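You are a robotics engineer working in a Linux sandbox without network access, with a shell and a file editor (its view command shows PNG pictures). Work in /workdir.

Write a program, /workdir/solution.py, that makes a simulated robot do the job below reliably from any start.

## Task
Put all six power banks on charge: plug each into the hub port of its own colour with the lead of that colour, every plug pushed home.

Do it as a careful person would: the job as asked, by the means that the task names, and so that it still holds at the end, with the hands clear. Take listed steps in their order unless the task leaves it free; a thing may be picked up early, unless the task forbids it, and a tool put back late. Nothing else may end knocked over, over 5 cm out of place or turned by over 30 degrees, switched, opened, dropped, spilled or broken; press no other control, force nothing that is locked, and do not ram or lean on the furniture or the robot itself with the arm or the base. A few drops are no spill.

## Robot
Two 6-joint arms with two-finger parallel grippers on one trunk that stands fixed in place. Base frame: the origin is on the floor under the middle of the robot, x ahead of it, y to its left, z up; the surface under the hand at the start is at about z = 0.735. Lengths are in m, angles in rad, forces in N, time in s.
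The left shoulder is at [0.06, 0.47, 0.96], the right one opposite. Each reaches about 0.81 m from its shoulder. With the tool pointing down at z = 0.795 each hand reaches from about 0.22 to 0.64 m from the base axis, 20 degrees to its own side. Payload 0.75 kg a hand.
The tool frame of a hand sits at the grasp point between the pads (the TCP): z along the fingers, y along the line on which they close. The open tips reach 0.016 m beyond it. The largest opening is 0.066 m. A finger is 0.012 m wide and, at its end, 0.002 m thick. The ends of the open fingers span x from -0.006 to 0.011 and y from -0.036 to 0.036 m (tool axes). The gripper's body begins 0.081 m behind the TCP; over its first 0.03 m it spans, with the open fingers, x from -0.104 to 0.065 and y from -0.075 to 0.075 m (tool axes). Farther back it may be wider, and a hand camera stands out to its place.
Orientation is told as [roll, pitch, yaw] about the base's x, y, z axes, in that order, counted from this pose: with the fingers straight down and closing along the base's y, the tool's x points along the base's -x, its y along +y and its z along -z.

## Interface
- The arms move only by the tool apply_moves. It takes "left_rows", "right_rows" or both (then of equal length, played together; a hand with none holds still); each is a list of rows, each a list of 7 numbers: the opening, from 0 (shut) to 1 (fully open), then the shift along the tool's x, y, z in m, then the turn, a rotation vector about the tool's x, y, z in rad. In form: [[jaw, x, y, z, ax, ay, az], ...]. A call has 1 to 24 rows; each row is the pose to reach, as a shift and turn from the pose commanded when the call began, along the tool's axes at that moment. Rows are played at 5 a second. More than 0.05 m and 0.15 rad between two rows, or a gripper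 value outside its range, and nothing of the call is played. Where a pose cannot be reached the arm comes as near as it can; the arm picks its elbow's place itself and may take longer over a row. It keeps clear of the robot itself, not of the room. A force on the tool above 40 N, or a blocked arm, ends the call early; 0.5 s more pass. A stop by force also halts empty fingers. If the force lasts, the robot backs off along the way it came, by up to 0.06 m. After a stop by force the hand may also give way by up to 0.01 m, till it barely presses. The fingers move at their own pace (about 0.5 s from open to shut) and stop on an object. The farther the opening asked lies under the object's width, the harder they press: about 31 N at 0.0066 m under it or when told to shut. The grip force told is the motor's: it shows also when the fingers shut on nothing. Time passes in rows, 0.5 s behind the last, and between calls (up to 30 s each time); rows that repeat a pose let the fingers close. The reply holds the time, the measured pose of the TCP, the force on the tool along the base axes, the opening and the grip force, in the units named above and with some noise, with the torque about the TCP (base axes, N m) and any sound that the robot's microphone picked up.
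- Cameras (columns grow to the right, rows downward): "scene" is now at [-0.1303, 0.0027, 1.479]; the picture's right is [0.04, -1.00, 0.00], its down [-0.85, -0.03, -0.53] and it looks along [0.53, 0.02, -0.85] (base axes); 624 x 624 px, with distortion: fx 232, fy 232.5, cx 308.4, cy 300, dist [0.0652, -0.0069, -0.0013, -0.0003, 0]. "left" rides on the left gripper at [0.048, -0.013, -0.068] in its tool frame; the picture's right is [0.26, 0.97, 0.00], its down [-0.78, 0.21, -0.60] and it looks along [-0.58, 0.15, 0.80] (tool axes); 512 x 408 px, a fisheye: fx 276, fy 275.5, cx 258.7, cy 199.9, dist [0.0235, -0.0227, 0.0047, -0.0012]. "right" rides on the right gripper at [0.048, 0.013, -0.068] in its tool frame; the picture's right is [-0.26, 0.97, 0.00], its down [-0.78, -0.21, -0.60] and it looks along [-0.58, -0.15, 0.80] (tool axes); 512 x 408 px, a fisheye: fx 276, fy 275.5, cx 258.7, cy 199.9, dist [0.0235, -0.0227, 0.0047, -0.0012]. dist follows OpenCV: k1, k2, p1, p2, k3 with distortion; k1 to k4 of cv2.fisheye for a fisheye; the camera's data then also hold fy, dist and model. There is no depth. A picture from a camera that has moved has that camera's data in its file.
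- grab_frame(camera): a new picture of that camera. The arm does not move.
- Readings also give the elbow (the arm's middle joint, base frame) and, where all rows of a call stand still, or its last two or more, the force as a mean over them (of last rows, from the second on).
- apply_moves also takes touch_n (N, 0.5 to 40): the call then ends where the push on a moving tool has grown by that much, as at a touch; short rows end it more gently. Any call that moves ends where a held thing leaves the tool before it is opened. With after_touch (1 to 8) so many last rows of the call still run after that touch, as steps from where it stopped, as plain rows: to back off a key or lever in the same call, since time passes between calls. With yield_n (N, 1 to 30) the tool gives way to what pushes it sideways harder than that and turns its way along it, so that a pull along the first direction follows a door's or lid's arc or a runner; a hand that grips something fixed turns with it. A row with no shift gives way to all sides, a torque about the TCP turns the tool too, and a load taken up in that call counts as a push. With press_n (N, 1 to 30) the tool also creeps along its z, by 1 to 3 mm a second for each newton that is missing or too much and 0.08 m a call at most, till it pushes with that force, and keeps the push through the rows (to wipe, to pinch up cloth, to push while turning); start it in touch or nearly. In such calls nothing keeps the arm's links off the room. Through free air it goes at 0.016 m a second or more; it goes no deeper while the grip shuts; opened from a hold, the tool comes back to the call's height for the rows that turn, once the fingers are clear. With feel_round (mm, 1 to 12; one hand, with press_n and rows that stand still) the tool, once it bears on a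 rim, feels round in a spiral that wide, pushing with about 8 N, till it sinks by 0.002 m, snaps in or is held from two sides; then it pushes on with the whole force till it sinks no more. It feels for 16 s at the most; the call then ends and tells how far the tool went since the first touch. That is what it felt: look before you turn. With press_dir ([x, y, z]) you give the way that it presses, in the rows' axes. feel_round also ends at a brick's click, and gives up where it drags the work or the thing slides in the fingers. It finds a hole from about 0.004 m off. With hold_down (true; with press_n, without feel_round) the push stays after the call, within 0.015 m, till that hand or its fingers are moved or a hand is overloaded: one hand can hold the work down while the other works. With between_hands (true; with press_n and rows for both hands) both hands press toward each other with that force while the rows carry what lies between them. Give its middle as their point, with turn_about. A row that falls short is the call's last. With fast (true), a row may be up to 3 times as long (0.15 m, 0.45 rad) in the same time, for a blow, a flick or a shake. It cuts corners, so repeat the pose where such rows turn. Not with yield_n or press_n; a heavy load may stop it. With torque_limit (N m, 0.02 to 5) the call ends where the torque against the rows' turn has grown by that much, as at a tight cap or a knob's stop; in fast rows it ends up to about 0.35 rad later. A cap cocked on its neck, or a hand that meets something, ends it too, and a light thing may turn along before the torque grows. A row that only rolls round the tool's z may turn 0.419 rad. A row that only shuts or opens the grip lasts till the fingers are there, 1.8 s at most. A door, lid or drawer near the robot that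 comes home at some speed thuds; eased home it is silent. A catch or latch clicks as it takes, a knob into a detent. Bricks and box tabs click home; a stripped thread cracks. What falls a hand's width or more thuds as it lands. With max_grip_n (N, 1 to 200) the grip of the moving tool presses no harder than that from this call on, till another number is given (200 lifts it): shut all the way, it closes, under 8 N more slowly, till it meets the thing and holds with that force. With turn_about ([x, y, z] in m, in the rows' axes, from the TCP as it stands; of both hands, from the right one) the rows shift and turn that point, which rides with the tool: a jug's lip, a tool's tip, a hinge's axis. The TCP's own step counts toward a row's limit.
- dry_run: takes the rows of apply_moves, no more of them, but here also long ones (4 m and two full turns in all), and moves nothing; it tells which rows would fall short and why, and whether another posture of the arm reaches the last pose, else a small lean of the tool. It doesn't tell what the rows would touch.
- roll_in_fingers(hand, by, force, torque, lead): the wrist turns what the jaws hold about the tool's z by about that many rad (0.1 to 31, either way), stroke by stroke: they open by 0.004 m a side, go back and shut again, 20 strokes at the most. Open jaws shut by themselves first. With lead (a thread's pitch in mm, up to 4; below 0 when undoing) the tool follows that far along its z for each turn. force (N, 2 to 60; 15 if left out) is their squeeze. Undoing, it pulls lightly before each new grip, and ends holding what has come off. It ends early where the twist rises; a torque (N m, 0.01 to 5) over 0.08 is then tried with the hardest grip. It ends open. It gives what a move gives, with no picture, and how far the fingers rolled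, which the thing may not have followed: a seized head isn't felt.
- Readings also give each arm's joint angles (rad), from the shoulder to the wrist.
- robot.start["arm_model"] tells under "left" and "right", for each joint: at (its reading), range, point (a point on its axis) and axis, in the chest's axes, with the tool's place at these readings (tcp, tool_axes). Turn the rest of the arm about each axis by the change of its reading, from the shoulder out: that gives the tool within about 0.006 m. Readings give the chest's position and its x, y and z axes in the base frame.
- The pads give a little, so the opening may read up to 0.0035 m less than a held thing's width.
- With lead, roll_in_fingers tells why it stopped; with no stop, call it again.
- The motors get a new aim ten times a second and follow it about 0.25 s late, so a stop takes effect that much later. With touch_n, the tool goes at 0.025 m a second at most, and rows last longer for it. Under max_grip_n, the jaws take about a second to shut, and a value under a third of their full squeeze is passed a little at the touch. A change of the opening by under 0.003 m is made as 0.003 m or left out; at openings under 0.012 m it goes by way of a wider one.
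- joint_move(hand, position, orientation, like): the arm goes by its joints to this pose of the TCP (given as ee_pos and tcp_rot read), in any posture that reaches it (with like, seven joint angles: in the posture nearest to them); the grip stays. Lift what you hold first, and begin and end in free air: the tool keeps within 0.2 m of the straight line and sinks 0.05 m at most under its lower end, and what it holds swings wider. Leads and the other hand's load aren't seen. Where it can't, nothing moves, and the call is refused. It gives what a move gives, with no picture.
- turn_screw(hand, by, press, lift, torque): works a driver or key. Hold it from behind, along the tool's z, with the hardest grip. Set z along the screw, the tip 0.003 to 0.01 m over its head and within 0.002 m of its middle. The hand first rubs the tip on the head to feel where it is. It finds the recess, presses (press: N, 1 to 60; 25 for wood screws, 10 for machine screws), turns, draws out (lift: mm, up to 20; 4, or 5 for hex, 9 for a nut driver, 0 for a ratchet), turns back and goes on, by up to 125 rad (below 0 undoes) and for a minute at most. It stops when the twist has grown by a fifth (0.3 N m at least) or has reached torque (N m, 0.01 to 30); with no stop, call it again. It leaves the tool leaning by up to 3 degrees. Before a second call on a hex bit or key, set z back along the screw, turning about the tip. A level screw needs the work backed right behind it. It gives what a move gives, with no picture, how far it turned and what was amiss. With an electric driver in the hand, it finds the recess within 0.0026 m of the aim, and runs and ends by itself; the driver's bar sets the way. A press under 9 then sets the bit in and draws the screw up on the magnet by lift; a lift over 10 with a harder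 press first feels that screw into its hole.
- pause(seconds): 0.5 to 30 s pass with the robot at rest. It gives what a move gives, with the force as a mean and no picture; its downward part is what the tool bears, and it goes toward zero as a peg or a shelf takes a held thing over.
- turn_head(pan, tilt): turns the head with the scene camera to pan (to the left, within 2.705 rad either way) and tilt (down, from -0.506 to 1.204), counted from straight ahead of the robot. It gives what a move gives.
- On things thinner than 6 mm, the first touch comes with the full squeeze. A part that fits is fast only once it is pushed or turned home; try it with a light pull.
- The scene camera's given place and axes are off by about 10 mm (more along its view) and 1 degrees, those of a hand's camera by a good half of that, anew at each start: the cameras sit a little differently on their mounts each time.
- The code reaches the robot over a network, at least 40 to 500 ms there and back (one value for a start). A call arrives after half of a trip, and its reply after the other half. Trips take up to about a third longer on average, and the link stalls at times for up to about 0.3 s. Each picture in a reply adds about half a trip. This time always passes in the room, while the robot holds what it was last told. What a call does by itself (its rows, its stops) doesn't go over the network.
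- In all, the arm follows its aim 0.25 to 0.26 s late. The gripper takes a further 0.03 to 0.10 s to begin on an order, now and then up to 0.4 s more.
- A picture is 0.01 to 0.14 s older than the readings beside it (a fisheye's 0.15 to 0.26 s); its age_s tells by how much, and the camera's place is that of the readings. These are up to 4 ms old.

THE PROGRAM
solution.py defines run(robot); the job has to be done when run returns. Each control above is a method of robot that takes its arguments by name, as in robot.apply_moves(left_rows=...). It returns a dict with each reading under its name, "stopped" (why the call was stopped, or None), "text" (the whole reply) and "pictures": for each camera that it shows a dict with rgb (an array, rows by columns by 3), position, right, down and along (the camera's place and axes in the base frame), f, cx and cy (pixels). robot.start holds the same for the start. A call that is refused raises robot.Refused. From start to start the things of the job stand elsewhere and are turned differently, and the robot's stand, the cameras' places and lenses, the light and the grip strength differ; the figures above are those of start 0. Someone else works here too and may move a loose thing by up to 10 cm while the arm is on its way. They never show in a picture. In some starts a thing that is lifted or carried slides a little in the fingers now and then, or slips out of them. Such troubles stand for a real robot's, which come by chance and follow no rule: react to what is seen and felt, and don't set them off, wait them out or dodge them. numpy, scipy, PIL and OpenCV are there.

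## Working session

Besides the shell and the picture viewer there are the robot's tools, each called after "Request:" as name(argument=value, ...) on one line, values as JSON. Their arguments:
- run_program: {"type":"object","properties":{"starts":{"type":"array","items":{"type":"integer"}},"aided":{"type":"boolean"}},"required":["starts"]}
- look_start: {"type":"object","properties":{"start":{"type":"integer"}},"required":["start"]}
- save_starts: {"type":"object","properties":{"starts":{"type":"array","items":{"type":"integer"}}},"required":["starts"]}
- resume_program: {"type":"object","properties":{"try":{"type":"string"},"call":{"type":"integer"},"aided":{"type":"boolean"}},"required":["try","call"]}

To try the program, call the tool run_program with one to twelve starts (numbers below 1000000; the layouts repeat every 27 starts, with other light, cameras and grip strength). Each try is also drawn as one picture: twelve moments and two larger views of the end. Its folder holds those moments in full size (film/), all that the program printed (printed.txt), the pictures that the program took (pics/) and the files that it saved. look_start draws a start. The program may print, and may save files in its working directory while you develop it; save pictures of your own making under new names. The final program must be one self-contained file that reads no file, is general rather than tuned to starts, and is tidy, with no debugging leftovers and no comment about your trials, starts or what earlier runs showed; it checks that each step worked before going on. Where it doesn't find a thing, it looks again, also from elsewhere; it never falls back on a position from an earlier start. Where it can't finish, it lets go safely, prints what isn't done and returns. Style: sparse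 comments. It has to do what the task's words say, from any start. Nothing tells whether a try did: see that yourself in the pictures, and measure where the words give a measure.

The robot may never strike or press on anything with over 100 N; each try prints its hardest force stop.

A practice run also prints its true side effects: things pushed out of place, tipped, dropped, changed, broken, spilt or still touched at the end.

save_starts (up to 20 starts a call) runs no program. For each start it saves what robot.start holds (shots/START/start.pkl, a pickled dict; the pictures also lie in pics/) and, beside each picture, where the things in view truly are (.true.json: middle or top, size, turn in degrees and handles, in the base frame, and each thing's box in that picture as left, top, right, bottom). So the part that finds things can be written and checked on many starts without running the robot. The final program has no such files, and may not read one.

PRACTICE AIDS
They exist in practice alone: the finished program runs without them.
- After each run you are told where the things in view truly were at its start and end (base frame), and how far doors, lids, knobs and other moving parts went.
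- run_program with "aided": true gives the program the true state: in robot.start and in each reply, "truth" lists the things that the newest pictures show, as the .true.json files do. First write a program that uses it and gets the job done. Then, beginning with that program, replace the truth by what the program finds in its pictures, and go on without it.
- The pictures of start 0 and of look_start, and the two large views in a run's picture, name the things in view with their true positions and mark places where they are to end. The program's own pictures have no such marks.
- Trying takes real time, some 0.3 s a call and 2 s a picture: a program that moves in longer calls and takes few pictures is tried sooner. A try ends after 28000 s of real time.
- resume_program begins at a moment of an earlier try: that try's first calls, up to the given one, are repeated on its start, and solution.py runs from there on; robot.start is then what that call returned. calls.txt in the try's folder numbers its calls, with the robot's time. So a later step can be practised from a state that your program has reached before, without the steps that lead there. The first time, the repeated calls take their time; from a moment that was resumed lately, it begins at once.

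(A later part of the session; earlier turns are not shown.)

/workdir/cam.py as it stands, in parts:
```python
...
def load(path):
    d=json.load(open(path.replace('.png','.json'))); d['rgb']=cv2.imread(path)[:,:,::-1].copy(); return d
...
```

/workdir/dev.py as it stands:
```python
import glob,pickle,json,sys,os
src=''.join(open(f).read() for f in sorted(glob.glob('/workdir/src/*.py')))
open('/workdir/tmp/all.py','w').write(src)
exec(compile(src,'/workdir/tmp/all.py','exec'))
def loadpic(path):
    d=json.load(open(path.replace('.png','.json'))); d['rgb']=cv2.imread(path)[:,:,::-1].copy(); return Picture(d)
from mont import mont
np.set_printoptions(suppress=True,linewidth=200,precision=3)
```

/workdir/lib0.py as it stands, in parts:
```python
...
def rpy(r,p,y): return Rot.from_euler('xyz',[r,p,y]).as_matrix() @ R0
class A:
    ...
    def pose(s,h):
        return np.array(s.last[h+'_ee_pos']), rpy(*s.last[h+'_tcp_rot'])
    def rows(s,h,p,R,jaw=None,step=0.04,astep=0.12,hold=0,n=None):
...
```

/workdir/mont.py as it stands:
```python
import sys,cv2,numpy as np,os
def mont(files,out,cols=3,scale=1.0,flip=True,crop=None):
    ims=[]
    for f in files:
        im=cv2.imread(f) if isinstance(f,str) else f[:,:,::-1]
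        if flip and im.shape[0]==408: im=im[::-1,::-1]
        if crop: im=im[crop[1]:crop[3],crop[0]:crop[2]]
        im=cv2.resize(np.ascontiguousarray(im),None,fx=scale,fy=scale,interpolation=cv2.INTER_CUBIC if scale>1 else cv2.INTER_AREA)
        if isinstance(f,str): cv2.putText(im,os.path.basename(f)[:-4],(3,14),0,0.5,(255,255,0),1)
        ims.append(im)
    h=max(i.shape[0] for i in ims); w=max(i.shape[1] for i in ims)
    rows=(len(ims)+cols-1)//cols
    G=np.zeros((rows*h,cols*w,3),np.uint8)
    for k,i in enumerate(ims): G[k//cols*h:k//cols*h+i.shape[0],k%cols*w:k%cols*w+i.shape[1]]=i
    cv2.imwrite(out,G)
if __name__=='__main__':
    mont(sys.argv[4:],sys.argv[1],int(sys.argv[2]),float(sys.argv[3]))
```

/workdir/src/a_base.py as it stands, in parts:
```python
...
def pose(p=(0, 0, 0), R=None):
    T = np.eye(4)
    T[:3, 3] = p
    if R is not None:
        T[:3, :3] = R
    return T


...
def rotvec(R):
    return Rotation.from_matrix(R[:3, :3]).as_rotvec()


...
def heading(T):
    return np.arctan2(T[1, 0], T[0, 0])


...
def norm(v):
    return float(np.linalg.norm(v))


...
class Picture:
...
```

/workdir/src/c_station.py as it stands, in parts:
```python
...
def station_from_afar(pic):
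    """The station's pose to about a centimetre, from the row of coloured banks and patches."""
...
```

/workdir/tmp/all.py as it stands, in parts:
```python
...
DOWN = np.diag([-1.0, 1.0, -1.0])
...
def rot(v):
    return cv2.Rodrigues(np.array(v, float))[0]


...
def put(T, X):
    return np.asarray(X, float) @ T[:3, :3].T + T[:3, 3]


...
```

```bash
cd /workdir; cat > kin.py <<'EOF'
from dev import *
J=[0,1,3,4,5,6]
class Kin:
    def __init__(s,m,chest=(0,0,.96)):
        s.at=np.array(m['at'])[J]; s.pt=np.array(m['point'])[J]+chest; s.ax=np.array(m['axis'])[J]; s.ax/=np.linalg.norm(s.ax,axis=1)[:,None]
        u,_,v=np.linalg.svd(np.array(m['tool_axes']).T); s.T0=pose(np.array(m['tcp'])+chest,u@v)
    def fk(s,q):
        T=np.eye(4); A=[];P=[]
        for d,p,a in zip(q-s.at,s.pt,s.ax):
            A.append(T[:3,:3]@a);P.append(put(T,p)); R=rot(a*d); T=T@pose(p-R@p,R)
        T=T@s.T0; A=np.array(A);P=np.array(P)
        return T,np.vstack([np.cross(A,T[:3,3]-P).T,A.T])
    def ik(s,G,q):
        q=q.copy()
        for _ in range(20):
            T,Jm=s.fk(q); e=np.r_[G[:3,3]-T[:3,3],rotvec(G[:3,:3]@T[:3,:3].T)]
            q+=np.linalg.solve(Jm,e)
        return q
def read(r,h): return pose(r[h+'_ee_pos'],Rotation.from_euler('xyz',r[h+'_tcp_rot']).as_matrix()@DOWN)
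EOF
python3 -c "
from kin import *
m,L=pickle.load(open('runs/008_start0/steps.pkl','rb'))
K=Kin(m['left'])
for i,(p,R,r) in enumerate(L[1:]):
    q=np.array(r['left_joint angles'])[J]; T,_=K.fk(q); M=read(r,'left'); qc=K.ik(pose(p,R),q); qm=K.ik(M,q)
    if i<60 or i%2==0: print(i,'cmd',np.round((p-[.36,.1,.88])*1e3),'meas',np.round((M[:3,3]-[.36,.1,.88])*1e3,1),'fk-m',np.round((T[:3,3]-M[:3,3])*1e3,1),'q-qc',np.round((qm-qc)*1e3),'q',np.round(q*1e3))
" | cut -c1-190 | awk 'NR<=75 || NR%2==0'
```

```text
0 cmd [-40.   0.   0.] meas [-39.1   5.3   0. ] fk-m [-0.1  0.1 -0.4] q-qc [-6. -8. 12. -1.  2.  0.] q [1147.  333. 1836. -616.  864. 1534.]
1 cmd [0. 0. 0.] meas [0.2 2.9 1.1] fk-m [ 0.4 -0.1  0.3] q-qc [  1.  -6.   8. -13.   4.   7.] q [1066.  382. 1752. -607.  848. 1436.]
2 cmd [1. 0. 0.] meas [0.7 2.  1.3] fk-m [-0.1  0.  -0.2] q-qc [ 2. -6.  7. -9.  4.  4.] q [1066.  384. 1749. -604.  848. 1433.]
3 cmd [2. 0. 0.] meas [ 1.9  2.4 -0.1] fk-m [-0.7 -0.4  0.4] q-qc [  1.  -3.   8. -12.   2.   6.] q [1065.  387. 1747. -604.  848. 1431.]
4 cmd [3. 0. 0.] meas [2.5 2.8 0.1] fk-m [0.2 0.4 0.2] q-qc [  1.  -5.  10. -12.   2.   7.] q [1061.  387. 1747. -604.  848. 1429.]
5 cmd [4. 0. 0.] meas [ 3.9  2.2 -0.1] fk-m [ 0.2 -0.   0.1] q-qc [  1.  -3.   7. -12.   3.   6.] q [1059.  391. 1742. -604.  846. 1426.]
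6 cmd [5. 0. 0.] meas [ 5.4  3.1 -0.1] fk-m [-0.4 -0.  -0.1] q-qc [ -1.  -4.   9. -12.   2.   4.] q [1056.  391. 1742. -602.  846. 1422.]
7 cmd [6. 0. 0.] meas [ 6.3  3.  -0.2] fk-m [-0.4  0.2 -0.3] q-qc [ -1.  -4.  10. -12.   0.   5.] q [1054.  393. 1740. -602.  846. 1421.]
8 cmd [7. 0. 0.] meas [ 7.   2.5 -0.2] fk-m [0.2 0.3 0.1] q-qc [  1.  -3.   8. -12.   2.   7.] q [1052.  394. 1737. -602.  845. 1419.]
9 cmd [8. 0. 0.] meas [ 8.4  1.8 -0.2] fk-m [-0.3 -0.2 -0.1] q-qc [  1.  -1.   5. -11.   2.   7.] q [1051.  398. 1731. -600.  845. 1415.]
10 cmd [9. 0. 0.] meas [9.5 1.7 0.6] fk-m [ 0.4  0.3 -0. ] q-qc [  0.  -3.   4. -10.   2.   3.] q [1047.  398. 1728. -599.  845. 1410.]
11 cmd [10.  0.  0.] meas [9.7 1.5 0.6] fk-m [ 0.5  0.1 -0.4] q-qc [  2.  -4.   6. -10.   1.   7.] q [1047.  400. 1726. -599.  845. 1410.]
12 cmd [11.  0.  0.] meas [10.6  1.4 -0.4] fk-m [ 0.5  0.4 -0.2] q-qc [  3.  -1.   6. -12.   2.   9.] q [1045.  403. 1724. -599.  845. 1408.]
13 cmd [12.  0.  0.] meas [11.8  1.7 -0.2] fk-m [-0.1  0.1 -0.1] q-qc [  2.  -1.   5. -12.   3.   7.] q [1044.  403. 1723. -599.  845. 1407.]
14 cmd [13.  0.  0.] meas [13.1  1.8 -0.3] fk-m [-0.3 -0.4  0.1] q-qc [  1.  -1.   5. -12.   3.   6.] q [1042.  405. 1719. -597.  845. 1401.]
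15 cmd [14.  0.  0.] meas [14.1  2.  -0.2] fk-m [ 0.4  0.2 -0.3] q-qc [  1.  -2.   6. -12.   2.   6.] q [1038.  407. 1717. -597.  845. 1400.]
16 cmd [13.  0.  0.] meas [14.2  1.8 -0.1] fk-m [ 0.3  0.4 -0.4] q-qc [ -1.   0.   2. -11.   3.   3.] q [1038.  407. 1717. -597.  845. 1400.]
17 cmd [12.  0.  0.] meas [14.2  1.7 -0.1] fk-m [ 0.5  0.2 -0.1] q-qc [ -3.   1.   1. -10.   0.   0.] q [1038.  407. 1716. -597.  845. 1400.]
18 cmd [11.  0.  0.] meas [14.2  1.7 -0.1] fk-m [ 0.2  0.2 -0.3] q-qc [-5.  2. -1. -9.  0. -3.] q [1038.  407. 1716. -595.  845. 1400.]
19 cmd [10.  0.  0.] meas [13.7  1.3  0.1] fk-m [-0.  -0.  -0.5] q-qc [-6.  4. -5. -8.  2.  0.] q [1040.  407. 1716. -595.  845. 1405.]
20 cmd [9. 0. 0.] meas [12.6  0.5 -0.4] fk-m [ 0.1  0.4 -0.3] q-qc [-5.  6. -7. -8.  2.  3.] q [1042.  407. 1717. -595.  845. 1408.]
21 cmd [8. 0. 0.] meas [12.6  0.6 -0.5] fk-m [ 0.4  0.4 -0. ] q-qc [-7.  8. -9. -8.  2.  1.] q [1042.  407. 1717. -597.  845. 1408.]
22 cmd [7. 0. 0.] meas [10.4  1.4 -2.2] fk-m [-0.4  0.  -0.4] q-qc [-6.  9. -5. -7.  2.  3.] q [1047.  407. 1724. -597.  845. 1414.]
23 cmd [6. 0. 0.] meas [10.1  1.3 -2.3] fk-m [-0.1  0.1 -0.3] q-qc [-7.  9. -5. -6. -1.  1.] q [1047.  407. 1724. -597.  845. 1415.]
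24 cmd [5. 0. 0.] meas [ 8.8  0.6 -2.7] fk-m [-0.3 -0.4  0.1] q-qc [-6. 12. -8. -7.  0.  1.] q [1051.  407. 1724. -597.  845. 1417.]
25 cmd [4. 0. 0.] meas [ 7.5 -0.2 -2.5] fk-m [-0.4  0.  -0.7] q-qc [-5. 12. -9. -6. -0.  1.] q [1054.  407. 1726. -597.  845. 1421.]
26 cmd [3. 0. 0.] meas [ 6.3  0.3 -3.6] fk-m [-0.4  0.1 -0.7] q-qc [-5. 13. -8. -5. -0.  1.] q [1056.  407. 1730. -599.  845. 1424.]
27 cmd [2. 0. 0.] meas [ 5.5  1.1 -4.4] fk-m [0.  0.1 0.1] q-qc [-6. 14. -6. -7. -1.  1.] q [1056.  405. 1733. -599.  845. 1426.]
28 cmd [1. 0. 0.] meas [ 3.7  0.5 -5.1] fk-m [0.4 0.3 0.2] q-qc [-5. 15. -6. -5. -2. -1.] q [1059.  405. 1735. -599.  845. 1429.]
29 cmd [0. 0. 0.] meas [ 2.8  0.6 -5.2] fk-m [ 0.3  0.2 -0.2] q-qc [-4. 15. -5. -8. -3.  2.] q [1061.  405. 1737. -600.  845. 1431.]
30 cmd [-1.  0.  0.] meas [ 2.3  1.8 -6.4] fk-m [-0.5 -0.  -0.3] q-qc [-6. 18. -6. -7.  1.  2.] q [1063.  405. 1742. -602.  845. 1435.]
31 cmd [-2.  0.  0.] meas [ 1.   1.1 -6.2] fk-m [ 0.1  0.1 -0.5] q-qc [-5. 18. -6. -6. -1.  0.] q [1065.  405. 1742. -602.  845. 1435.]
32 cmd [-3.  0.  0.] meas [-0.2  0.8 -6.7] fk-m [-0.2  0.3 -0.6] q-qc [-4. 19. -6. -7. -1.  2.] q [1068.  405. 1744. -602.  846. 1438.]
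33 cmd [-4.  0.  0.] meas [-1.1  0.5 -7.1] fk-m [0.2 0.1 0.6] q-qc [-4. 21. -7. -7. -2.  2.] q [1070.  403. 1745. -604.  846. 1443.]
34 cmd [-5.  0.  0.] meas [-2.1  0.4 -7.2] fk-m [0.1 0.2 0.1] q-qc [-4. 22. -8. -7. -1.  4.] q [1072.  403. 1747. -604.  846. 1445.]
35 cmd [-6.  0.  0.] meas [-2.7  0.3 -7.5] fk-m [ 0.3  0.7 -0.1] q-qc [ -4.  24. -11.  -7.   2.   4.] q [1073.  403. 1749. -606.  846. 1449.]
36 cmd [-7.  0.  0.] meas [-4.3  1.9 -8.4] fk-m [-0.5 -0.2 -0.2] q-qc [-5. 23. -5. -7.  1.  3.] q [1077.  401. 1756. -607.  846. 1454.]
37 cmd [-8.  0.  0.] meas [-5.2  1.6 -8.1] fk-m [-0.3 -0.5 -0.1] q-qc [-5. 21. -3. -8. -3.  2.] q [1079.  400. 1756. -607.  846. 1454.]
38 cmd [-9.  0.  0.] meas [-6.   1.1 -8. ] fk-m [-0.2  0.3 -0.7] q-qc [-5. 23. -7. -7. -1.  3.] q [1080.  400. 1758. -607.  846. 1456.]
39 cmd [-10.   0.   0.] meas [-6.5  1.3 -8.1] fk-m [ 0.2  0.2 -0. ] q-qc [-6. 23. -7. -7. -2.  2.] q [1080.  398. 1759. -607.  846. 1457.]
40 cmd [-11.   0.   0.] meas [-7.6  1.4 -7.6] fk-m [-0.4 -0.2 -0.2] q-qc [-6. 22. -7. -7. -1.  1.] q [1084.  396. 1761. -607.  848. 1459.]
41 cmd [-12.   0.   0.] meas [-9.5  0.5 -7.7] fk-m [0.4 0.3 0.4] q-qc [-4. 22. -7. -5. -1. -0.] q [1087.  394. 1763. -609.  848. 1464.]
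42 cmd [-13.   0.   0.] meas [-10.1   0.4  -7.7] fk-m [-0.1  0.4 -0.2] q-qc [ -4.  24. -10.  -5.   1.  -1.] q [1089.  394. 1765. -609.  848. 1466.]
43 cmd [-14.   0.   0.] meas [-11.8   0.6  -7.9] fk-m [-0.  -0.1 -0.3] q-qc [-3. 23. -7. -6.  1.  1.] q [1093.  393. 1768. -611.  848. 1470.]
44 cmd [-13.   0.   0.] meas [-12.    0.5  -7.3] fk-m [0.2 0.3 0.1] q-qc [ 0. 20. -5. -8.  2.  8.] q [1093.  391. 1768. -611.  850. 1470.]
45 cmd [-12.   0.   0.] meas [-12.    0.6  -7.2] fk-m [ 0.2  0.2 -0. ] q-qc [ 2. 19. -3. -9.  3.  9.] q [1093.  391. 1768. -611.  850. 1470.]
46 cmd [-11.   0.   0.] meas [-12.    0.6  -7.1] fk-m [ 0.2  0.2 -0.1] q-qc [ 4. 17. -0. -9.  3.  8.] q [1093.  391. 1768. -611.  850. 1466.]
47 cmd [-10.   0.   0.] meas [-10.    2.4  -7. ] fk-m [ 0.4  0.1 -0.2] q-qc [  1.  15.   2. -10.   3.   4.] q [1087.  391. 1768. -611.  850. 1461.]
48 cmd [-9.  0.  0.] meas [-9.   2.8 -6.8] fk-m [-0.1 -0.1  0.5] q-qc [  0.  14.   4. -10.   3.   4.] q [1086.  389. 1768. -611.  850. 1457.]
49 cmd [-8.  0.  0.] meas [-8.3  3.2 -6.4] fk-m [-0.1  0.   0.1] q-qc [  1.  12.   6. -10.   3.   4.] q [1084.  389. 1768. -611.  850. 1456.]
50 cmd [-7.  0.  0.] meas [-8.   3.2 -6.2] fk-m [-0.4  0.  -0.1] q-qc [  2.  11.   6. -10.   5.   7.] q [1084.  389. 1768. -611.  850. 1456.]
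51 cmd [-6.  0.  0.] meas [-7.4  2.5 -5.6] fk-m [0.2 0.4 0.2] q-qc [  4.   9.   8. -12.   2.  10.] q [1082.  389. 1765. -611.  850. 1456.]
52 cmd [-5.  0.  0.] meas [-6.6  2.9 -5.4] fk-m [ 0.2  0.6 -0. ] q-qc [  4.   7.  10. -13.   2.  10.] q [1080.  389. 1765. -611.  850. 1454.]
53 cmd [-4.  0.  0.] meas [-5.3  3.4 -4.9] fk-m [-0.4 -0.6  0.1] q-qc [  3.   6.  10. -12.   2.   9.] q [1079.  389. 1763. -611.  848. 1450.]
54 cmd [-3.  0.  0.] meas [-3.9  2.1 -3.3] fk-m [ 0.5 -0.2  0.4] q-qc [  4.   4.   8. -15.   0.  10.] q [1075.  389. 1756. -609.  848. 1447.]
55 cmd [-2.  0.  0.] meas [-2.9  2.7 -3.2] fk-m [ 0.3 -0.2  0.3] q-qc [  4.   4.   8. -15.   4.  12.] q [1073.  389. 1756. -609.  848. 1445.]
56 cmd [-1.  0.  0.] meas [-1.7  2.5 -2.3] fk-m [-0.5 -0.4 -0.2] q-qc [  3.   1.   9. -14.   2.   8.] q [1072.  389. 1754. -607.  848. 1440.]
57 cmd [0. 0. 0.] meas [-0.7  2.6 -2.4] fk-m [ 0.3 -0.3  0.5] q-qc [  3.   2.   8. -14.   3.  10.] q [1068.  389. 1752. -607.  846. 1438.]
58 cmd [0. 1. 0.] meas [-0.5  2.5 -2.3] fk-m [ 0.1 -0.2  0.4] q-qc [  3.   4.   5. -11.   3.   7.] q [1068.  389. 1752. -607.  846. 1438.]
59 cmd [0. 2. 0.] meas [ 0.2  2.7 -2.1] fk-m [0.2 0.  0.3] q-qc [  2.   7.  -1. -10.   6.   7.] q [1066.  389. 1752. -607.  845. 1438.]
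60 cmd [0. 3. 0.] meas [ 0.2  2.4 -2.1] fk-m [0.2 0.3 0.3] q-qc [ 3.  9. -5. -9.  5.  6.] q [1066.  389. 1752. -607.  845. 1438.]
62 cmd [0. 5. 0.] meas [ 0.5  3.9 -3.3] fk-m [ 0.1  0.5 -0.3] q-qc [ 3. 13. -7. -9.  4.  7.] q [1063.  389. 1758. -607.  840. 1438.]
64 cmd [0. 7. 0.] meas [ 0.4  7.6 -6.6] fk-m [-0.2  0.8 -0.5] q-qc [ 2. 18. -4. -9.  4.  7.] q [1059.  389. 1770. -607.  836. 1438.]
66 cmd [0. 9. 0.] meas [-0.6  9.  -7.7] fk-m [0.1 0.3 0.1] q-qc [ 4. 21. -6. -8.  6.  7.] q [1059.  387. 1775. -607.  834. 1438.]
68 cmd [ 0. 11.  0.] meas [ 0.3 11.4 -8.2] fk-m [ 0.3  0.4 -0.3] q-qc [ 1. 22. -4. -8.  1.  6.] q [1054.  384. 1784. -611.  826. 1438.]
70 cmd [ 0. 13.  0.] meas [ 0.2 13.2 -7.6] fk-m [0.3 0.3 0.3] q-qc [ 2. 20. -4. -9.  1.  8.] q [1052.  377. 1791. -611.  824. 1438.]
72 cmd [ 0. 13.  0.] meas [ 0.2 13.4 -7.5] fk-m [0.3 0.1 0.2] q-qc [ 2. 20. -3. -9.  1.  8.] q [1052.  377. 1791. -611.  824. 1438.]
74 cmd [ 0. 11.  0.] meas [ 0.3 13.5 -7.2] fk-m [ 0.2  0.  -0.1] q-qc [ -1.  14.   4. -10.  -1.   5.] q [1052.  377. 1791. -611.  824. 1435.]
76 cmd [0. 9. 0.] meas [ 0.5 13.5 -6.6] fk-m [-0.   0.3  0.2] q-qc [ -4.   9.  10. -10.  -3.   5.] q [1052.  375. 1791. -611.  826. 1435.]
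78 cmd [0. 7. 0.] meas [ 1.7 11.5 -3.8] fk-m [0.3 0.2 0. ] q-qc [ -5.   4.  10. -11.  -2.   4.] q [1052.  375. 1782. -611.  829. 1435.]
80 cmd [0. 5. 0.] meas [ 2.   9.1 -1.8] fk-m [0.3 0.7 0. ] q-qc [ -6.  -0.   9. -11.  -3.   3.] q [1054.  375. 1775. -611.  833. 1435.]
82 cmd [0. 3. 0.] meas [2.5 6.3 0.8] fk-m [-0.1  0.3 -0.1] q-qc [ -5.  -5.   8. -12.  -2.   7.] q [1058.  377. 1763. -609.  840. 1435.]
84 cmd [0. 1. 0.] meas [1.6 4.2 1.1] fk-m [0.4 0.2 0.1] q-qc [ -3.  -6.   9. -12.  -1.   5.] q [1061.  380. 1756. -607.  843. 1435.]
86 cmd [ 0. -1.  0.] meas [2.3 2.4 0.7] fk-m [-0.3  0.3 -0.3] q-qc [ -5.  -4.   8. -13.  -1.   6.] q [1063.  386. 1749. -606.  846. 1435.]
88 cmd [ 0. -3.  0.] meas [ 1.5 -0.2  0.3] fk-m [ 0.5  0.  -0.1] q-qc [ -2.  -4.   8. -13.  -2.   7.] q [1066.  393. 1738. -604.  850. 1435.]
90 cmd [ 0. -5.  0.] meas [ 1.8 -2.1  0.3] fk-m [0.1 0.  0.4] q-qc [ -3.  -4.   9. -13.  -4.   8.] q [1068.  396. 1731. -602.  853. 1435.]
94 cmd [ 0. -9.  0.] meas [ 2.3 -5.6  0.1] fk-m [-0.3  0.1 -0.3] q-qc [ -5.  -4.   9. -13.  -4.   9.] q [1072.  407. 1716. -600.  860. 1435.]
98 cmd [  0. -13.   0.] meas [ 2.2 -9.6  1.2] fk-m [-0.1 -0.5  0.4] q-qc [ -4.  -6.   9. -12.  -1.   7.] q [1077.  414. 1698. -597.  869. 1435.]
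102 cmd [  0. -11.   0.] meas [  2.4 -10.9   1.1] fk-m [-0.1  0.5 -0.6] q-qc [ -1.   2.  -5. -10.   5.   6.] q [1077.  419. 1693. -595.  873. 1433.]
106 cmd [ 0. -7.  0.] meas [ 0.4 -7.8 -3.3] fk-m [-0.3  0.1  0. ] q-qc [ 2. 12. -7. -5.  5.  2.] q [1077.  417. 1709. -595.  864. 1431.]
110 cmd [ 0. -3.  0.] meas [ 0.2 -3.  -7.7] fk-m [-0.2  0.1 -0.2] q-qc [ 2. 21. -5. -6.  2.  2.] q [1072.  417. 1726. -599.  855. 1431.]
114 cmd [0. 0. 1.] meas [-0.3  0.8 -7.6] fk-m [ 0.1  0.2 -0.1] q-qc [ 2. 21. -2. -9.  2.  7.] q [1068.  407. 1742. -602.  848. 1433.]
118 cmd [0. 0. 5.] meas [-0.6  2.  -5.6] fk-m [ 0.1 -0.1  0.4] q-qc [  2.  22.   3. -11.  -0.   7.] q [1068.  401. 1742. -599.  855. 1428.]
122 cmd [0. 0. 9.] meas [-1.   3.  -1.9] fk-m [ 0.1 -0.2  0.1] q-qc [  2.  21.   5. -10.   2.   5.] q [1068.  394. 1740. -593.  866. 1417.]
126 cmd [ 0.  0. 13.] meas [-0.8  2.7  2.1] fk-m [ 0.1 -0.4  0.4] q-qc [  2.  21.   7. -12.  -1.   7.] q [1068.  387. 1735. -588.  874. 1410.]
130 cmd [ 0.  0. 11.] meas [-0.2  2.2  3.1] fk-m [-0.2 -0.5  0.4] q-qc [  2.  17.   2. -11.   4.   4.] q [1068.  386. 1733. -588.  874. 1410.]
134 cmd [0. 0. 7.] meas [0.1 1.1 3.5] fk-m [ 0.4  0.4 -0.3] q-qc [ 1.  9. -1. -5.  5. -1.] q [1066.  386. 1735. -590.  867. 1414.]
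138 cmd [0. 0. 3.] meas [ 1.  -0.4  3.8] fk-m [ 0.4  0.5 -0.2] q-qc [ 1.  2. -5. -4.  5. -1.] q [1066.  386. 1735. -595.  859. 1424.]
142 cmd [ 0.  0. -1.] meas [ 2.  -1.6  3.7] fk-m [-0.   0.2 -0.2] q-qc [ 1. -3. -9. -7.  7.  2.] q [1066.  386. 1737. -600.  848. 1433.]
146 cmd [ 0.  0. -5.] meas [ 1.8 -1.2 -0.4] fk-m [ 0.2  0.5 -0.3] q-qc [ 1. -4. -7. -7.  6.  2.] q [1066.  393. 1742. -607.  841. 1442.]
150 cmd [ 0.  0. -9.] meas [ 1.7 -0.7 -4.9] fk-m [-0.   0.3 -0.5] q-qc [ 0. -6. -3. -8.  2.  5.] q [1066.  400. 1749. -614.  829. 1454.]
154 cmd [  0.   0. -13.] meas [ 1.8 -1.3 -9.3] fk-m [0.3 0.2 0.1] q-qc [ 1. -4. -5. -9.  3.  5.] q [1066.  408. 1751. -621.  819. 1463.]
158 cmd [  0.   0. -11.] meas [  1.8  -0.9 -10.4] fk-m [ 0.1  0.3 -0. ] q-qc [  0.   2.  -1. -13.  -4.   9.] q [1066.  410. 1752. -621.  819. 1461.]
162 cmd [ 0.  0. -7.] meas [  1.2   0.6 -10.6] fk-m [ 0.2 -0.3 -0.1] q-qc [  0.   9.   2. -15.  -5.  10.] q [1066.  410. 1752. -618.  824. 1456.]
166 cmd [ 0.  0. -3.] meas [  0.2   2.5 -10.9] fk-m [0.1 0.3 0.5] q-qc [  0.  16.   4. -12.  -1.   7.] q [1066.  408. 1752. -611.  838. 1443.]
170 cmd [0. 0. 0.] meas [-0.1  3.  -9.9] fk-m [-0.2  0.4 -0.1] q-qc [  0.  20.   5. -12.  -1.   7.] q [1066.  407. 1751. -606.  843. 1435.]
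```

```bash
cd /workdir; cat src/*.py lib0.py > solution.py; cat >> solution.py <<'EOF'
def run(robot):
    a=A(robot); L=[]
    def go(h,p,R,**kw):
        rows=[[float(x) for x in r] for r in a.rows(h,p,R,hold=2,**kw)]
        a.last=robot.apply_moves(**{h+'_rows':rows}); a.cmd[h]=(np.array(p,float),R); a.jaw[h]=rows[-1][0]
        if 'reach' in a.last['text']: print([l for l in a.last['text'].split('\n') if 'reach' in l]); a.cmd[h]=a.pose(h)
    def pic(h,tag):
        r=robot.grab_frame(camera=h); L.append((tag,h,r['pictures'][h],{k:v for k,v in a.last.items() if k not in('pictures',)},a.cmd.get(h)))
        return Picture(r['pictures'][h])
    go('left',[0.35,0.35,1.0],rpy(0,0,0)); go('right',[0.35,-0.35,1.0],rpy(0,0,0))
    sc,S=station_from_afar(pic('scene','scene')); yaw=heading(S)
    for h,s in (('left',1),('right',-1)):
        go(h,[0.47,0.38*s,0.86],rpy(0,0.25,0))
        for j in (1,.6,.3,.1):
            go(h,[0.47,0.38*s,0.86],rpy(0,0.25,0),jaw=j); pic(h,'fing')
        go(h,[0.35,0.3*s,0.92],rpy(0,-.5,0),jaw=1)
        for x,y,z,p,r,w in [(-.09,.15,.10,-.5,0,0),(-.07,.12,.06,-.5,0,0),(-.07,.04,.06,-.5,0,0),(-.07,.12,.06,-.5,0,0),(-.07,.12,.07,-.7,0.1,0),(-.06,.17,.08,-.2,-.1,0),(-.06,.24,.10,-.5,0,-.5),(-.08,.14,.08,-.5,0,.3),(-.02,.12,.14,-.5,0,0)]:
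            go(h,put(S,[x,y*s,z]),rpy(r,p,yaw+w*s)); pic(h,'st')
        go(h,[0.35,0.35*s,1.0],rpy(0,0,0))
    pickle.dump((robot.start['arm_model'],S,L),open('cal.pkl','wb'))
EOF
```

```text
(no output)
```

Request:
run_program(starts=[0,2,3,8,15,22], aided=true)

```text
start 0: the program ran to its end; ended at 65 s after 61 calls; force stops 0; side effects: none; picture: runs/009_start0/film.png
truly, at the start (base frame, m): short red lead middle [0.46, 0.337, 0.737]; wide red plug middle [0.535, 0.378, 0.739], turned -75.0 degrees; narrow red plug middle [0.546, 0.34, 0.739], turned -75.0 degrees; short yellow lead middle [0.275, 0.21, 0.737]; wide yellow plug middle [0.348, 0.255, 0.739], turned -71.0 degrees; narrow yellow plug middle [0.361, 0.217, 0.739], turned -71.0 degrees; short green lead middle [0.428, 0.53, 0.737]; wide green plug middle [0.512, 0.513, 0.739], turned -115.0 degrees; narrow green plug middle [0.495, 0.477, 0.739], turned -115.0 degrees; short blue lead middle [0.455, -0.352, 0.738]; wide blue plug middle [0.515, -0.29, 0.74], turned -57.0 degrees; narrow blue plug middle [0.536, -0.324, 0.739], turned -59.0 degrees; short pink lead middle [0.508, -0.287, 0.737]; wide pink plug middle [0.591, -0.269, 0.739], turned -92.0 degrees; narrow pink plug middle [0.591, -0.309, 0.739], turned -91.0 degrees; short white lead middle [0.353, -0.184, 0.737]
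truly, at the end (base frame, m): short red lead middle [0.46, 0.337, 0.737]; wide red plug middle [0.535, 0.378, 0.739], turned -75.0 degrees; narrow red plug middle [0.546, 0.34, 0.739], turned -75.0 degrees; short yellow lead middle [0.275, 0.21, 0.737]; wide yellow plug middle [0.348, 0.255, 0.739], turned -71.0 degrees; narrow yellow plug middle [0.361, 0.217, 0.739], turned -71.0 degrees; short green lead middle [0.428, 0.53, 0.737]; wide green plug middle [0.512, 0.513, 0.739], turned -115.0 degrees; narrow green plug middle [0.495, 0.477, 0.739], turned -115.0 degrees; short blue lead middle [0.455, -0.352, 0.738]; wide blue plug middle [0.515, -0.29, 0.74], turned -57.0 degrees; narrow blue plug middle [0.536, -0.324, 0.739], turned -59.0 degrees; short pink lead middle [0.508, -0.287, 0.737]; wide pink plug middle [0.591, -0.269, 0.739], turned -92.0 degrees; narrow pink plug middle [0.591, -0.309, 0.739], turned -91.0 degrees; short white lead middle [0.353, -0.184, 0.737]

start 2: the program ran to its end; ended at 79 s after 61 calls; force stops 0; side effects: none; picture: runs/009_start2/film.png
truly, at the start (base frame, m): short red lead middle [0.353, 0.172, 0.737]; wide red plug middle [0.428, 0.212, 0.739], turned -76.0 degrees; narrow red plug middle [0.439, 0.174, 0.739], turned -76.0 degrees; short yellow lead middle [0.288, 0.146, 0.738]; wide yellow plug middle [0.368, 0.128, 0.74], turned -117.0 degrees; narrow yellow plug middle [0.359, 0.092, 0.739], turned -118.0 degrees; short green lead middle [0.356, 0.264, 0.737]; wide green plug middle [0.413, 0.328, 0.739], turned -55.0 degrees; narrow green plug middle [0.436, 0.295, 0.739], turned -55.0 degrees; short blue lead middle [0.389, -0.501, 0.737]; wide blue plug middle [0.474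, -0.495, 0.739], turned -100.0 degrees; narrow blue plug middle [0.468, -0.534, 0.739], turned -100.0 degrees; short pink lead middle [0.272, -0.614, 0.737]; wide pink plug middle [0.349, -0.576, 0.739], turned -78.0 degrees; narrow pink plug middle [0.358, -0.615, 0.739], turned -78.0 degrees; short white lead middle [0.401, -0.407, 0.737]
truly, at the end (base frame, m): short red lead middle [0.353, 0.172, 0.737]; wide red plug middle [0.428, 0.212, 0.739], turned -76.0 degrees; narrow red plug middle [0.439, 0.174, 0.739], turned -76.0 degrees; short yellow lead middle [0.288, 0.146, 0.738]; wide yellow plug middle [0.368, 0.128, 0.74], turned -117.0 degrees; narrow yellow plug middle [0.359, 0.092, 0.739], turned -118.0 degrees; short green lead middle [0.356, 0.264, 0.737]; wide green plug middle [0.413, 0.328, 0.739], turned -55.0 degrees; narrow green plug middle [0.436, 0.295, 0.739], turned -55.0 degrees; short blue lead middle [0.389, -0.501, 0.737]; wide blue plug middle [0.474, -0.495, 0.739], turned -100.0 degrees; narrow blue plug middle [0.468, -0.534, 0.739], turned -100.0 degrees; short pink lead middle [0.272, -0.614, 0.737]; wide pink plug middle [0.349, -0.576, 0.739], turned -78.0 degrees; narrow pink plug middle [0.358, -0.615, 0.739], turned -78.0 degrees; short white lead middle [0.401, -0.407, 0.737]
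["left hand out of reach, approached as far as the arm can: row 2 (row 2: the arm would meet the robot's body; short by 0.006 m and 0.105 rad)"]
["right hand out of reach, approached as far as the arm can: row 3 (row 3: the arm would meet the robot's body; short by 0.006 m and 0.0 rad)"]
["right hand out of reach, approached as far as the arm can: row 1 (row 1: the arm would meet the robot's body; short by 0.008 m and 0.105 rad)"]
["right hand out of reach, approached as far as the arm can: row 6 (row 6: the arm can't take that pose from this posture; short by 0.004 m and 0.035 rad)"]
["right hand out of reach, approached as far as the arm can: row 1 (row 1: the arm can't take that pose from this posture; short by 0.011 m and 0.087 rad)"]
["right hand out of reach, approached as far as the arm can: row 1 (row 1: the arm can't take that pose from this posture; short by 0.027 m and 0.105 rad)"]

start 3: the program ran to its end; ended at 61 s after 61 calls; force stops 0; side effects: none; picture: runs/009_start3/film.png
truly, at the start (base frame, m): short red lead middle [0.284, 0.246, 0.737]; wide red plug middle [0.367, 0.267, 0.739], turned -90.0 degrees; narrow red plug middle [0.368, 0.227, 0.739], turned -90.0 degrees; short yellow lead middle [0.354, 0.155, 0.737]; wide yellow plug middle [0.433, 0.188, 0.739], turned -81.0 degrees; narrow yellow plug middle [0.44, 0.148, 0.739], turned -81.0 degrees; short green lead middle [0.272, 0.315, 0.737]; wide green plug middle [0.341, 0.365, 0.739], turned -68.0 degrees; narrow green plug middle [0.357, 0.328, 0.739], turned -68.0 degrees; short blue lead middle [0.437, -0.429, 0.737]; wide blue plug middle [0.52, -0.413, 0.739], turned -93.0 degrees; narrow blue plug middle [0.519, -0.453, 0.739], turned -93.0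 degrees; short pink lead middle [0.288, -0.473, 0.737]; wide pink plug middle [0.373, -0.476, 0.739], turned -106.0 degrees; narrow pink plug middle [0.363, -0.514, 0.739], turned -106.0 degrees; short white lead middle [0.242, -0.24, 0.737]
truly, at the end (base frame, m): short red lead middle [0.284, 0.246, 0.737]; wide red plug middle [0.367, 0.267, 0.739], turned -90.0 degrees; narrow red plug middle [0.368, 0.227, 0.739], turned -90.0 degrees; short yellow lead middle [0.354, 0.155, 0.737]; wide yellow plug middle [0.433, 0.188, 0.739], turned -81.0 degrees; narrow yellow plug middle [0.44, 0.148, 0.739], turned -81.0 degrees; short green lead middle [0.272, 0.315, 0.737]; wide green plug middle [0.341, 0.365, 0.739], turned -68.0 degrees; narrow green plug middle [0.357, 0.328, 0.739], turned -68.0 degrees; short blue lead middle [0.437, -0.429, 0.737]; wide blue plug middle [0.52, -0.413, 0.739], turned -93.0 degrees; narrow blue plug middle [0.519, -0.453, 0.739], turned -93.0 degrees; short pink lead middle [0.288, -0.473, 0.737]; wide pink plug middle [0.373, -0.476, 0.739], turned -106.0 degrees; narrow pink plug middle [0.363, -0.514, 0.739], turned -106.0 degrees; short white lead middle [0.242, -0.24, 0.737]

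start 8: the program ran to its end; ended at 69 s after 61 calls; force stops 0; side effects: none; picture: runs/009_start8/film.png
truly, at the start (base frame, m): short red lead middle [0.506, 0.41, 0.737]; wide red plug middle [0.59, 0.427, 0.739], turned -92.0 degrees; narrow red plug middle [0.589, 0.387, 0.739], turned -92.0 degrees; short yellow lead middle [0.301, 0.288, 0.737]; wide yellow plug middle [0.386, 0.28, 0.739], turned -109.0 degrees; narrow yellow plug middle [0.374, 0.242, 0.739], turned -109.0 degrees; short green lead middle [0.36, 0.484, 0.737]; wide green plug middle [0.442, 0.51, 0.739], turned -86.0 degrees; narrow green plug middle [0.445, 0.47, 0.739], turned -86.0 degrees; short blue lead middle [0.418, -0.318, 0.737]; wide blue plug middle [0.487, -0.268, 0.739], turned -68.0 degrees; narrow blue plug middle [0.503, -0.304, 0.739], turned -68.0 degrees; short pink lead middle [0.441, -0.422, 0.737]; wide pink plug middle [0.512, -0.374, 0.739], turned -70.0 degrees; narrow pink plug middle [0.526, -0.412, 0.739], turned -70.0 degrees; short white lead middle [0.388, -0.208, 0.737]
truly, at the end (base frame, m): short red lead middle [0.506, 0.41, 0.737]; wide red plug middle [0.59, 0.427, 0.739], turned -92.0 degrees; narrow red plug middle [0.589, 0.387, 0.739], turned -92.0 degrees; short yellow lead middle [0.301, 0.288, 0.737]; wide yellow plug middle [0.386, 0.28, 0.739], turned -109.0 degrees; narrow yellow plug middle [0.374, 0.242, 0.739], turned -109.0 degrees; short green lead middle [0.36, 0.484, 0.737]; wide green plug middle [0.442, 0.51, 0.739], turned -86.0 degrees; narrow green plug middle [0.445, 0.47, 0.739], turned -86.0 degrees; short blue lead middle [0.418, -0.318, 0.737]; wide blue plug middle [0.487, -0.268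, 0.739], turned -68.0 degrees; narrow blue plug middle [0.503, -0.304, 0.739], turned -68.0 degrees; short pink lead middle [0.441, -0.422, 0.737]; wide pink plug middle [0.512, -0.374, 0.739], turned -70.0 degrees; narrow pink plug middle [0.526, -0.412, 0.739], turned -70.0 degrees; short white lead middle [0.388, -0.208, 0.737]

start 15: the program ran to its end; ended at 71 s after 61 calls; force stops 0; side effects: none; picture: runs/009_start15/film.png
truly, at the start (base frame, m): short red lead middle [0.454, 0.188, 0.737]; wide red plug middle [0.514, 0.249, 0.739], turned -58.0 degrees; narrow red plug middle [0.536, 0.216, 0.739], turned -58.0 degrees; short yellow lead middle [0.274, 0.072, 0.737]; wide yellow plug middle [0.359, 0.061, 0.739], turned -111.0 degrees; narrow yellow plug middle [0.345, 0.024, 0.739], turned -111.0 degrees; short green lead middle [0.468, 0.367, 0.737]; wide green plug middle [0.554, 0.367, 0.739], turned -104.0 degrees; narrow green plug middle [0.545, 0.328, 0.739], turned -104.0 degrees; short blue lead middle [0.39, -0.459, 0.737]; wide blue plug middle [0.457, -0.407, 0.739], turned -67.0 degrees; narrow blue plug middle [0.474, -0.444, 0.739], turned -67.0 degrees; short pink lead middle [0.476, -0.469, 0.737]; wide pink plug middle [0.56, -0.441, 0.739], turned -107.0 degrees; narrow pink plug middle [0.548, -0.48, 0.739], turned -107.0 degrees; short white lead middle [0.295, -0.318, 0.737]
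truly, at the end (base frame, m): short red lead middle [0.454, 0.188, 0.737]; wide red plug middle [0.514, 0.249, 0.739], turned -58.0 degrees; narrow red plug middle [0.536, 0.216, 0.739], turned -58.0 degrees; short yellow lead middle [0.274, 0.072, 0.737]; wide yellow plug middle [0.359, 0.061, 0.739], turned -111.0 degrees; narrow yellow plug middle [0.345, 0.024, 0.739], turned -111.0 degrees; short green lead middle [0.468, 0.367, 0.737]; wide green plug middle [0.554, 0.367, 0.739], turned -104.0 degrees; narrow green plug middle [0.545, 0.328, 0.739], turned -104.0 degrees; short blue lead middle [0.39, -0.459, 0.737]; wide blue plug middle [0.457, -0.407, 0.739], turned -67.0 degrees; narrow blue plug middle [0.474, -0.444, 0.739], turned -67.0 degrees; short pink lead middle [0.476, -0.469, 0.737]; wide pink plug middle [0.56, -0.441, 0.739], turned -107.0 degrees; narrow pink plug middle [0.548, -0.48, 0.739], turned -107.0 degrees; short white lead middle [0.295, -0.318, 0.737]
['left hand out of reach, approached as far as the arm can: row 2 (row 2: joint 2 at its end (1 is at the shoulder); short by 0.009 m and 0.0 rad)']

start 22: the program ran to its end; ended at 65 s after 61 calls; force stops 0; side effects: none; picture: runs/009_start22/film.png
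truly, at the start (base frame, m): short red lead middle [0.438, 0.259, 0.737]; wide red plug middle [0.523, 0.26, 0.739], turned -103.0 degrees; narrow red plug middle [0.515, 0.221, 0.739], turned -103.0 degrees; short yellow lead middle [0.281, 0.008, 0.737]; wide yellow plug middle [0.355, 0.051, 0.739], turned -74.0 degrees; narrow yellow plug middle [0.367, 0.013, 0.739], turned -74.0 degrees; short green lead middle [0.514, 0.324, 0.737]; wide green plug middle [0.598, 0.309, 0.739], turned -114.0 degrees; narrow green plug middle [0.582, 0.272, 0.739], turned -114.0 degrees; short blue lead middle [0.491, -0.412, 0.738]; wide blue plug middle [0.569, -0.376, 0.739], turned -110.0 degrees; narrow blue plug middle [0.556, -0.414, 0.739], turned -110.0 degrees; short pink lead middle [0.445, -0.523, 0.737]; wide pink plug middle [0.523, -0.487, 0.739], turned -80.0 degrees; narrow pink plug middle [0.531, -0.526, 0.739], turned -80.0 degrees; short white lead middle [0.414, -0.458, 0.737]
truly, at the end (base frame, m): short red lead middle [0.438, 0.259, 0.737]; wide red plug middle [0.523, 0.26, 0.739], turned -103.0 degrees; narrow red plug middle [0.515, 0.221, 0.739], turned -103.0 degrees; short yellow lead middle [0.281, 0.008, 0.737]; wide yellow plug middle [0.355, 0.051, 0.739], turned -74.0 degrees; narrow yellow plug middle [0.367, 0.013, 0.739], turned -74.0 degrees; short green lead middle [0.514, 0.324, 0.737]; wide green plug middle [0.598, 0.309, 0.739], turned -114.0 degrees; narrow green plug middle [0.582, 0.272, 0.739], turned -114.0 degrees; short blue lead middle [0.491, -0.412, 0.738]; wide blue plug middle [0.569, -0.376, 0.739], turned -110.0 degrees; narrow blue plug middle [0.556, -0.414, 0.739], turned -110.0 degrees; short pink lead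 middle [0.445, -0.523, 0.737]; wide pink plug middle [0.523, -0.487, 0.739], turned -80.0 degrees; narrow pink plug middle [0.531, -0.526, 0.739], turned -80.0 degrees; short white lead middle [0.414, -0.458, 0.737]
['left hand out of reach, approached as far as the arm can: row 2 (row 2: joint 2 at its end (1 is at the shoulder); short by 0.003 m and 0.0 rad)']
["right hand out of reach, approached as far as the arm can: row 2 (row 2: the arm can't take that pose from this posture; short by 0.005 m and 0.035 rad)"]
```

```bash
cd /workdir; ls runs; python3 -c "
from dev import *
ims=[]
for r in sorted(glob.glob('runs/*/cal.pkl'))[2:]:
    m,S,L=pickle.load(open(r,'rb'))
    ims+=[l[2]['rgb'] for l in L if l[0]=='fing' and l[1]=='right']
mont(ims,'tmp/a.png',4,0.8)
"
```

```text
002_start1
004_start0
005_start0
006_start0
007_start0
008_start0
009_start0
009_start15
009_start2
009_start22
009_start3
009_start8
```

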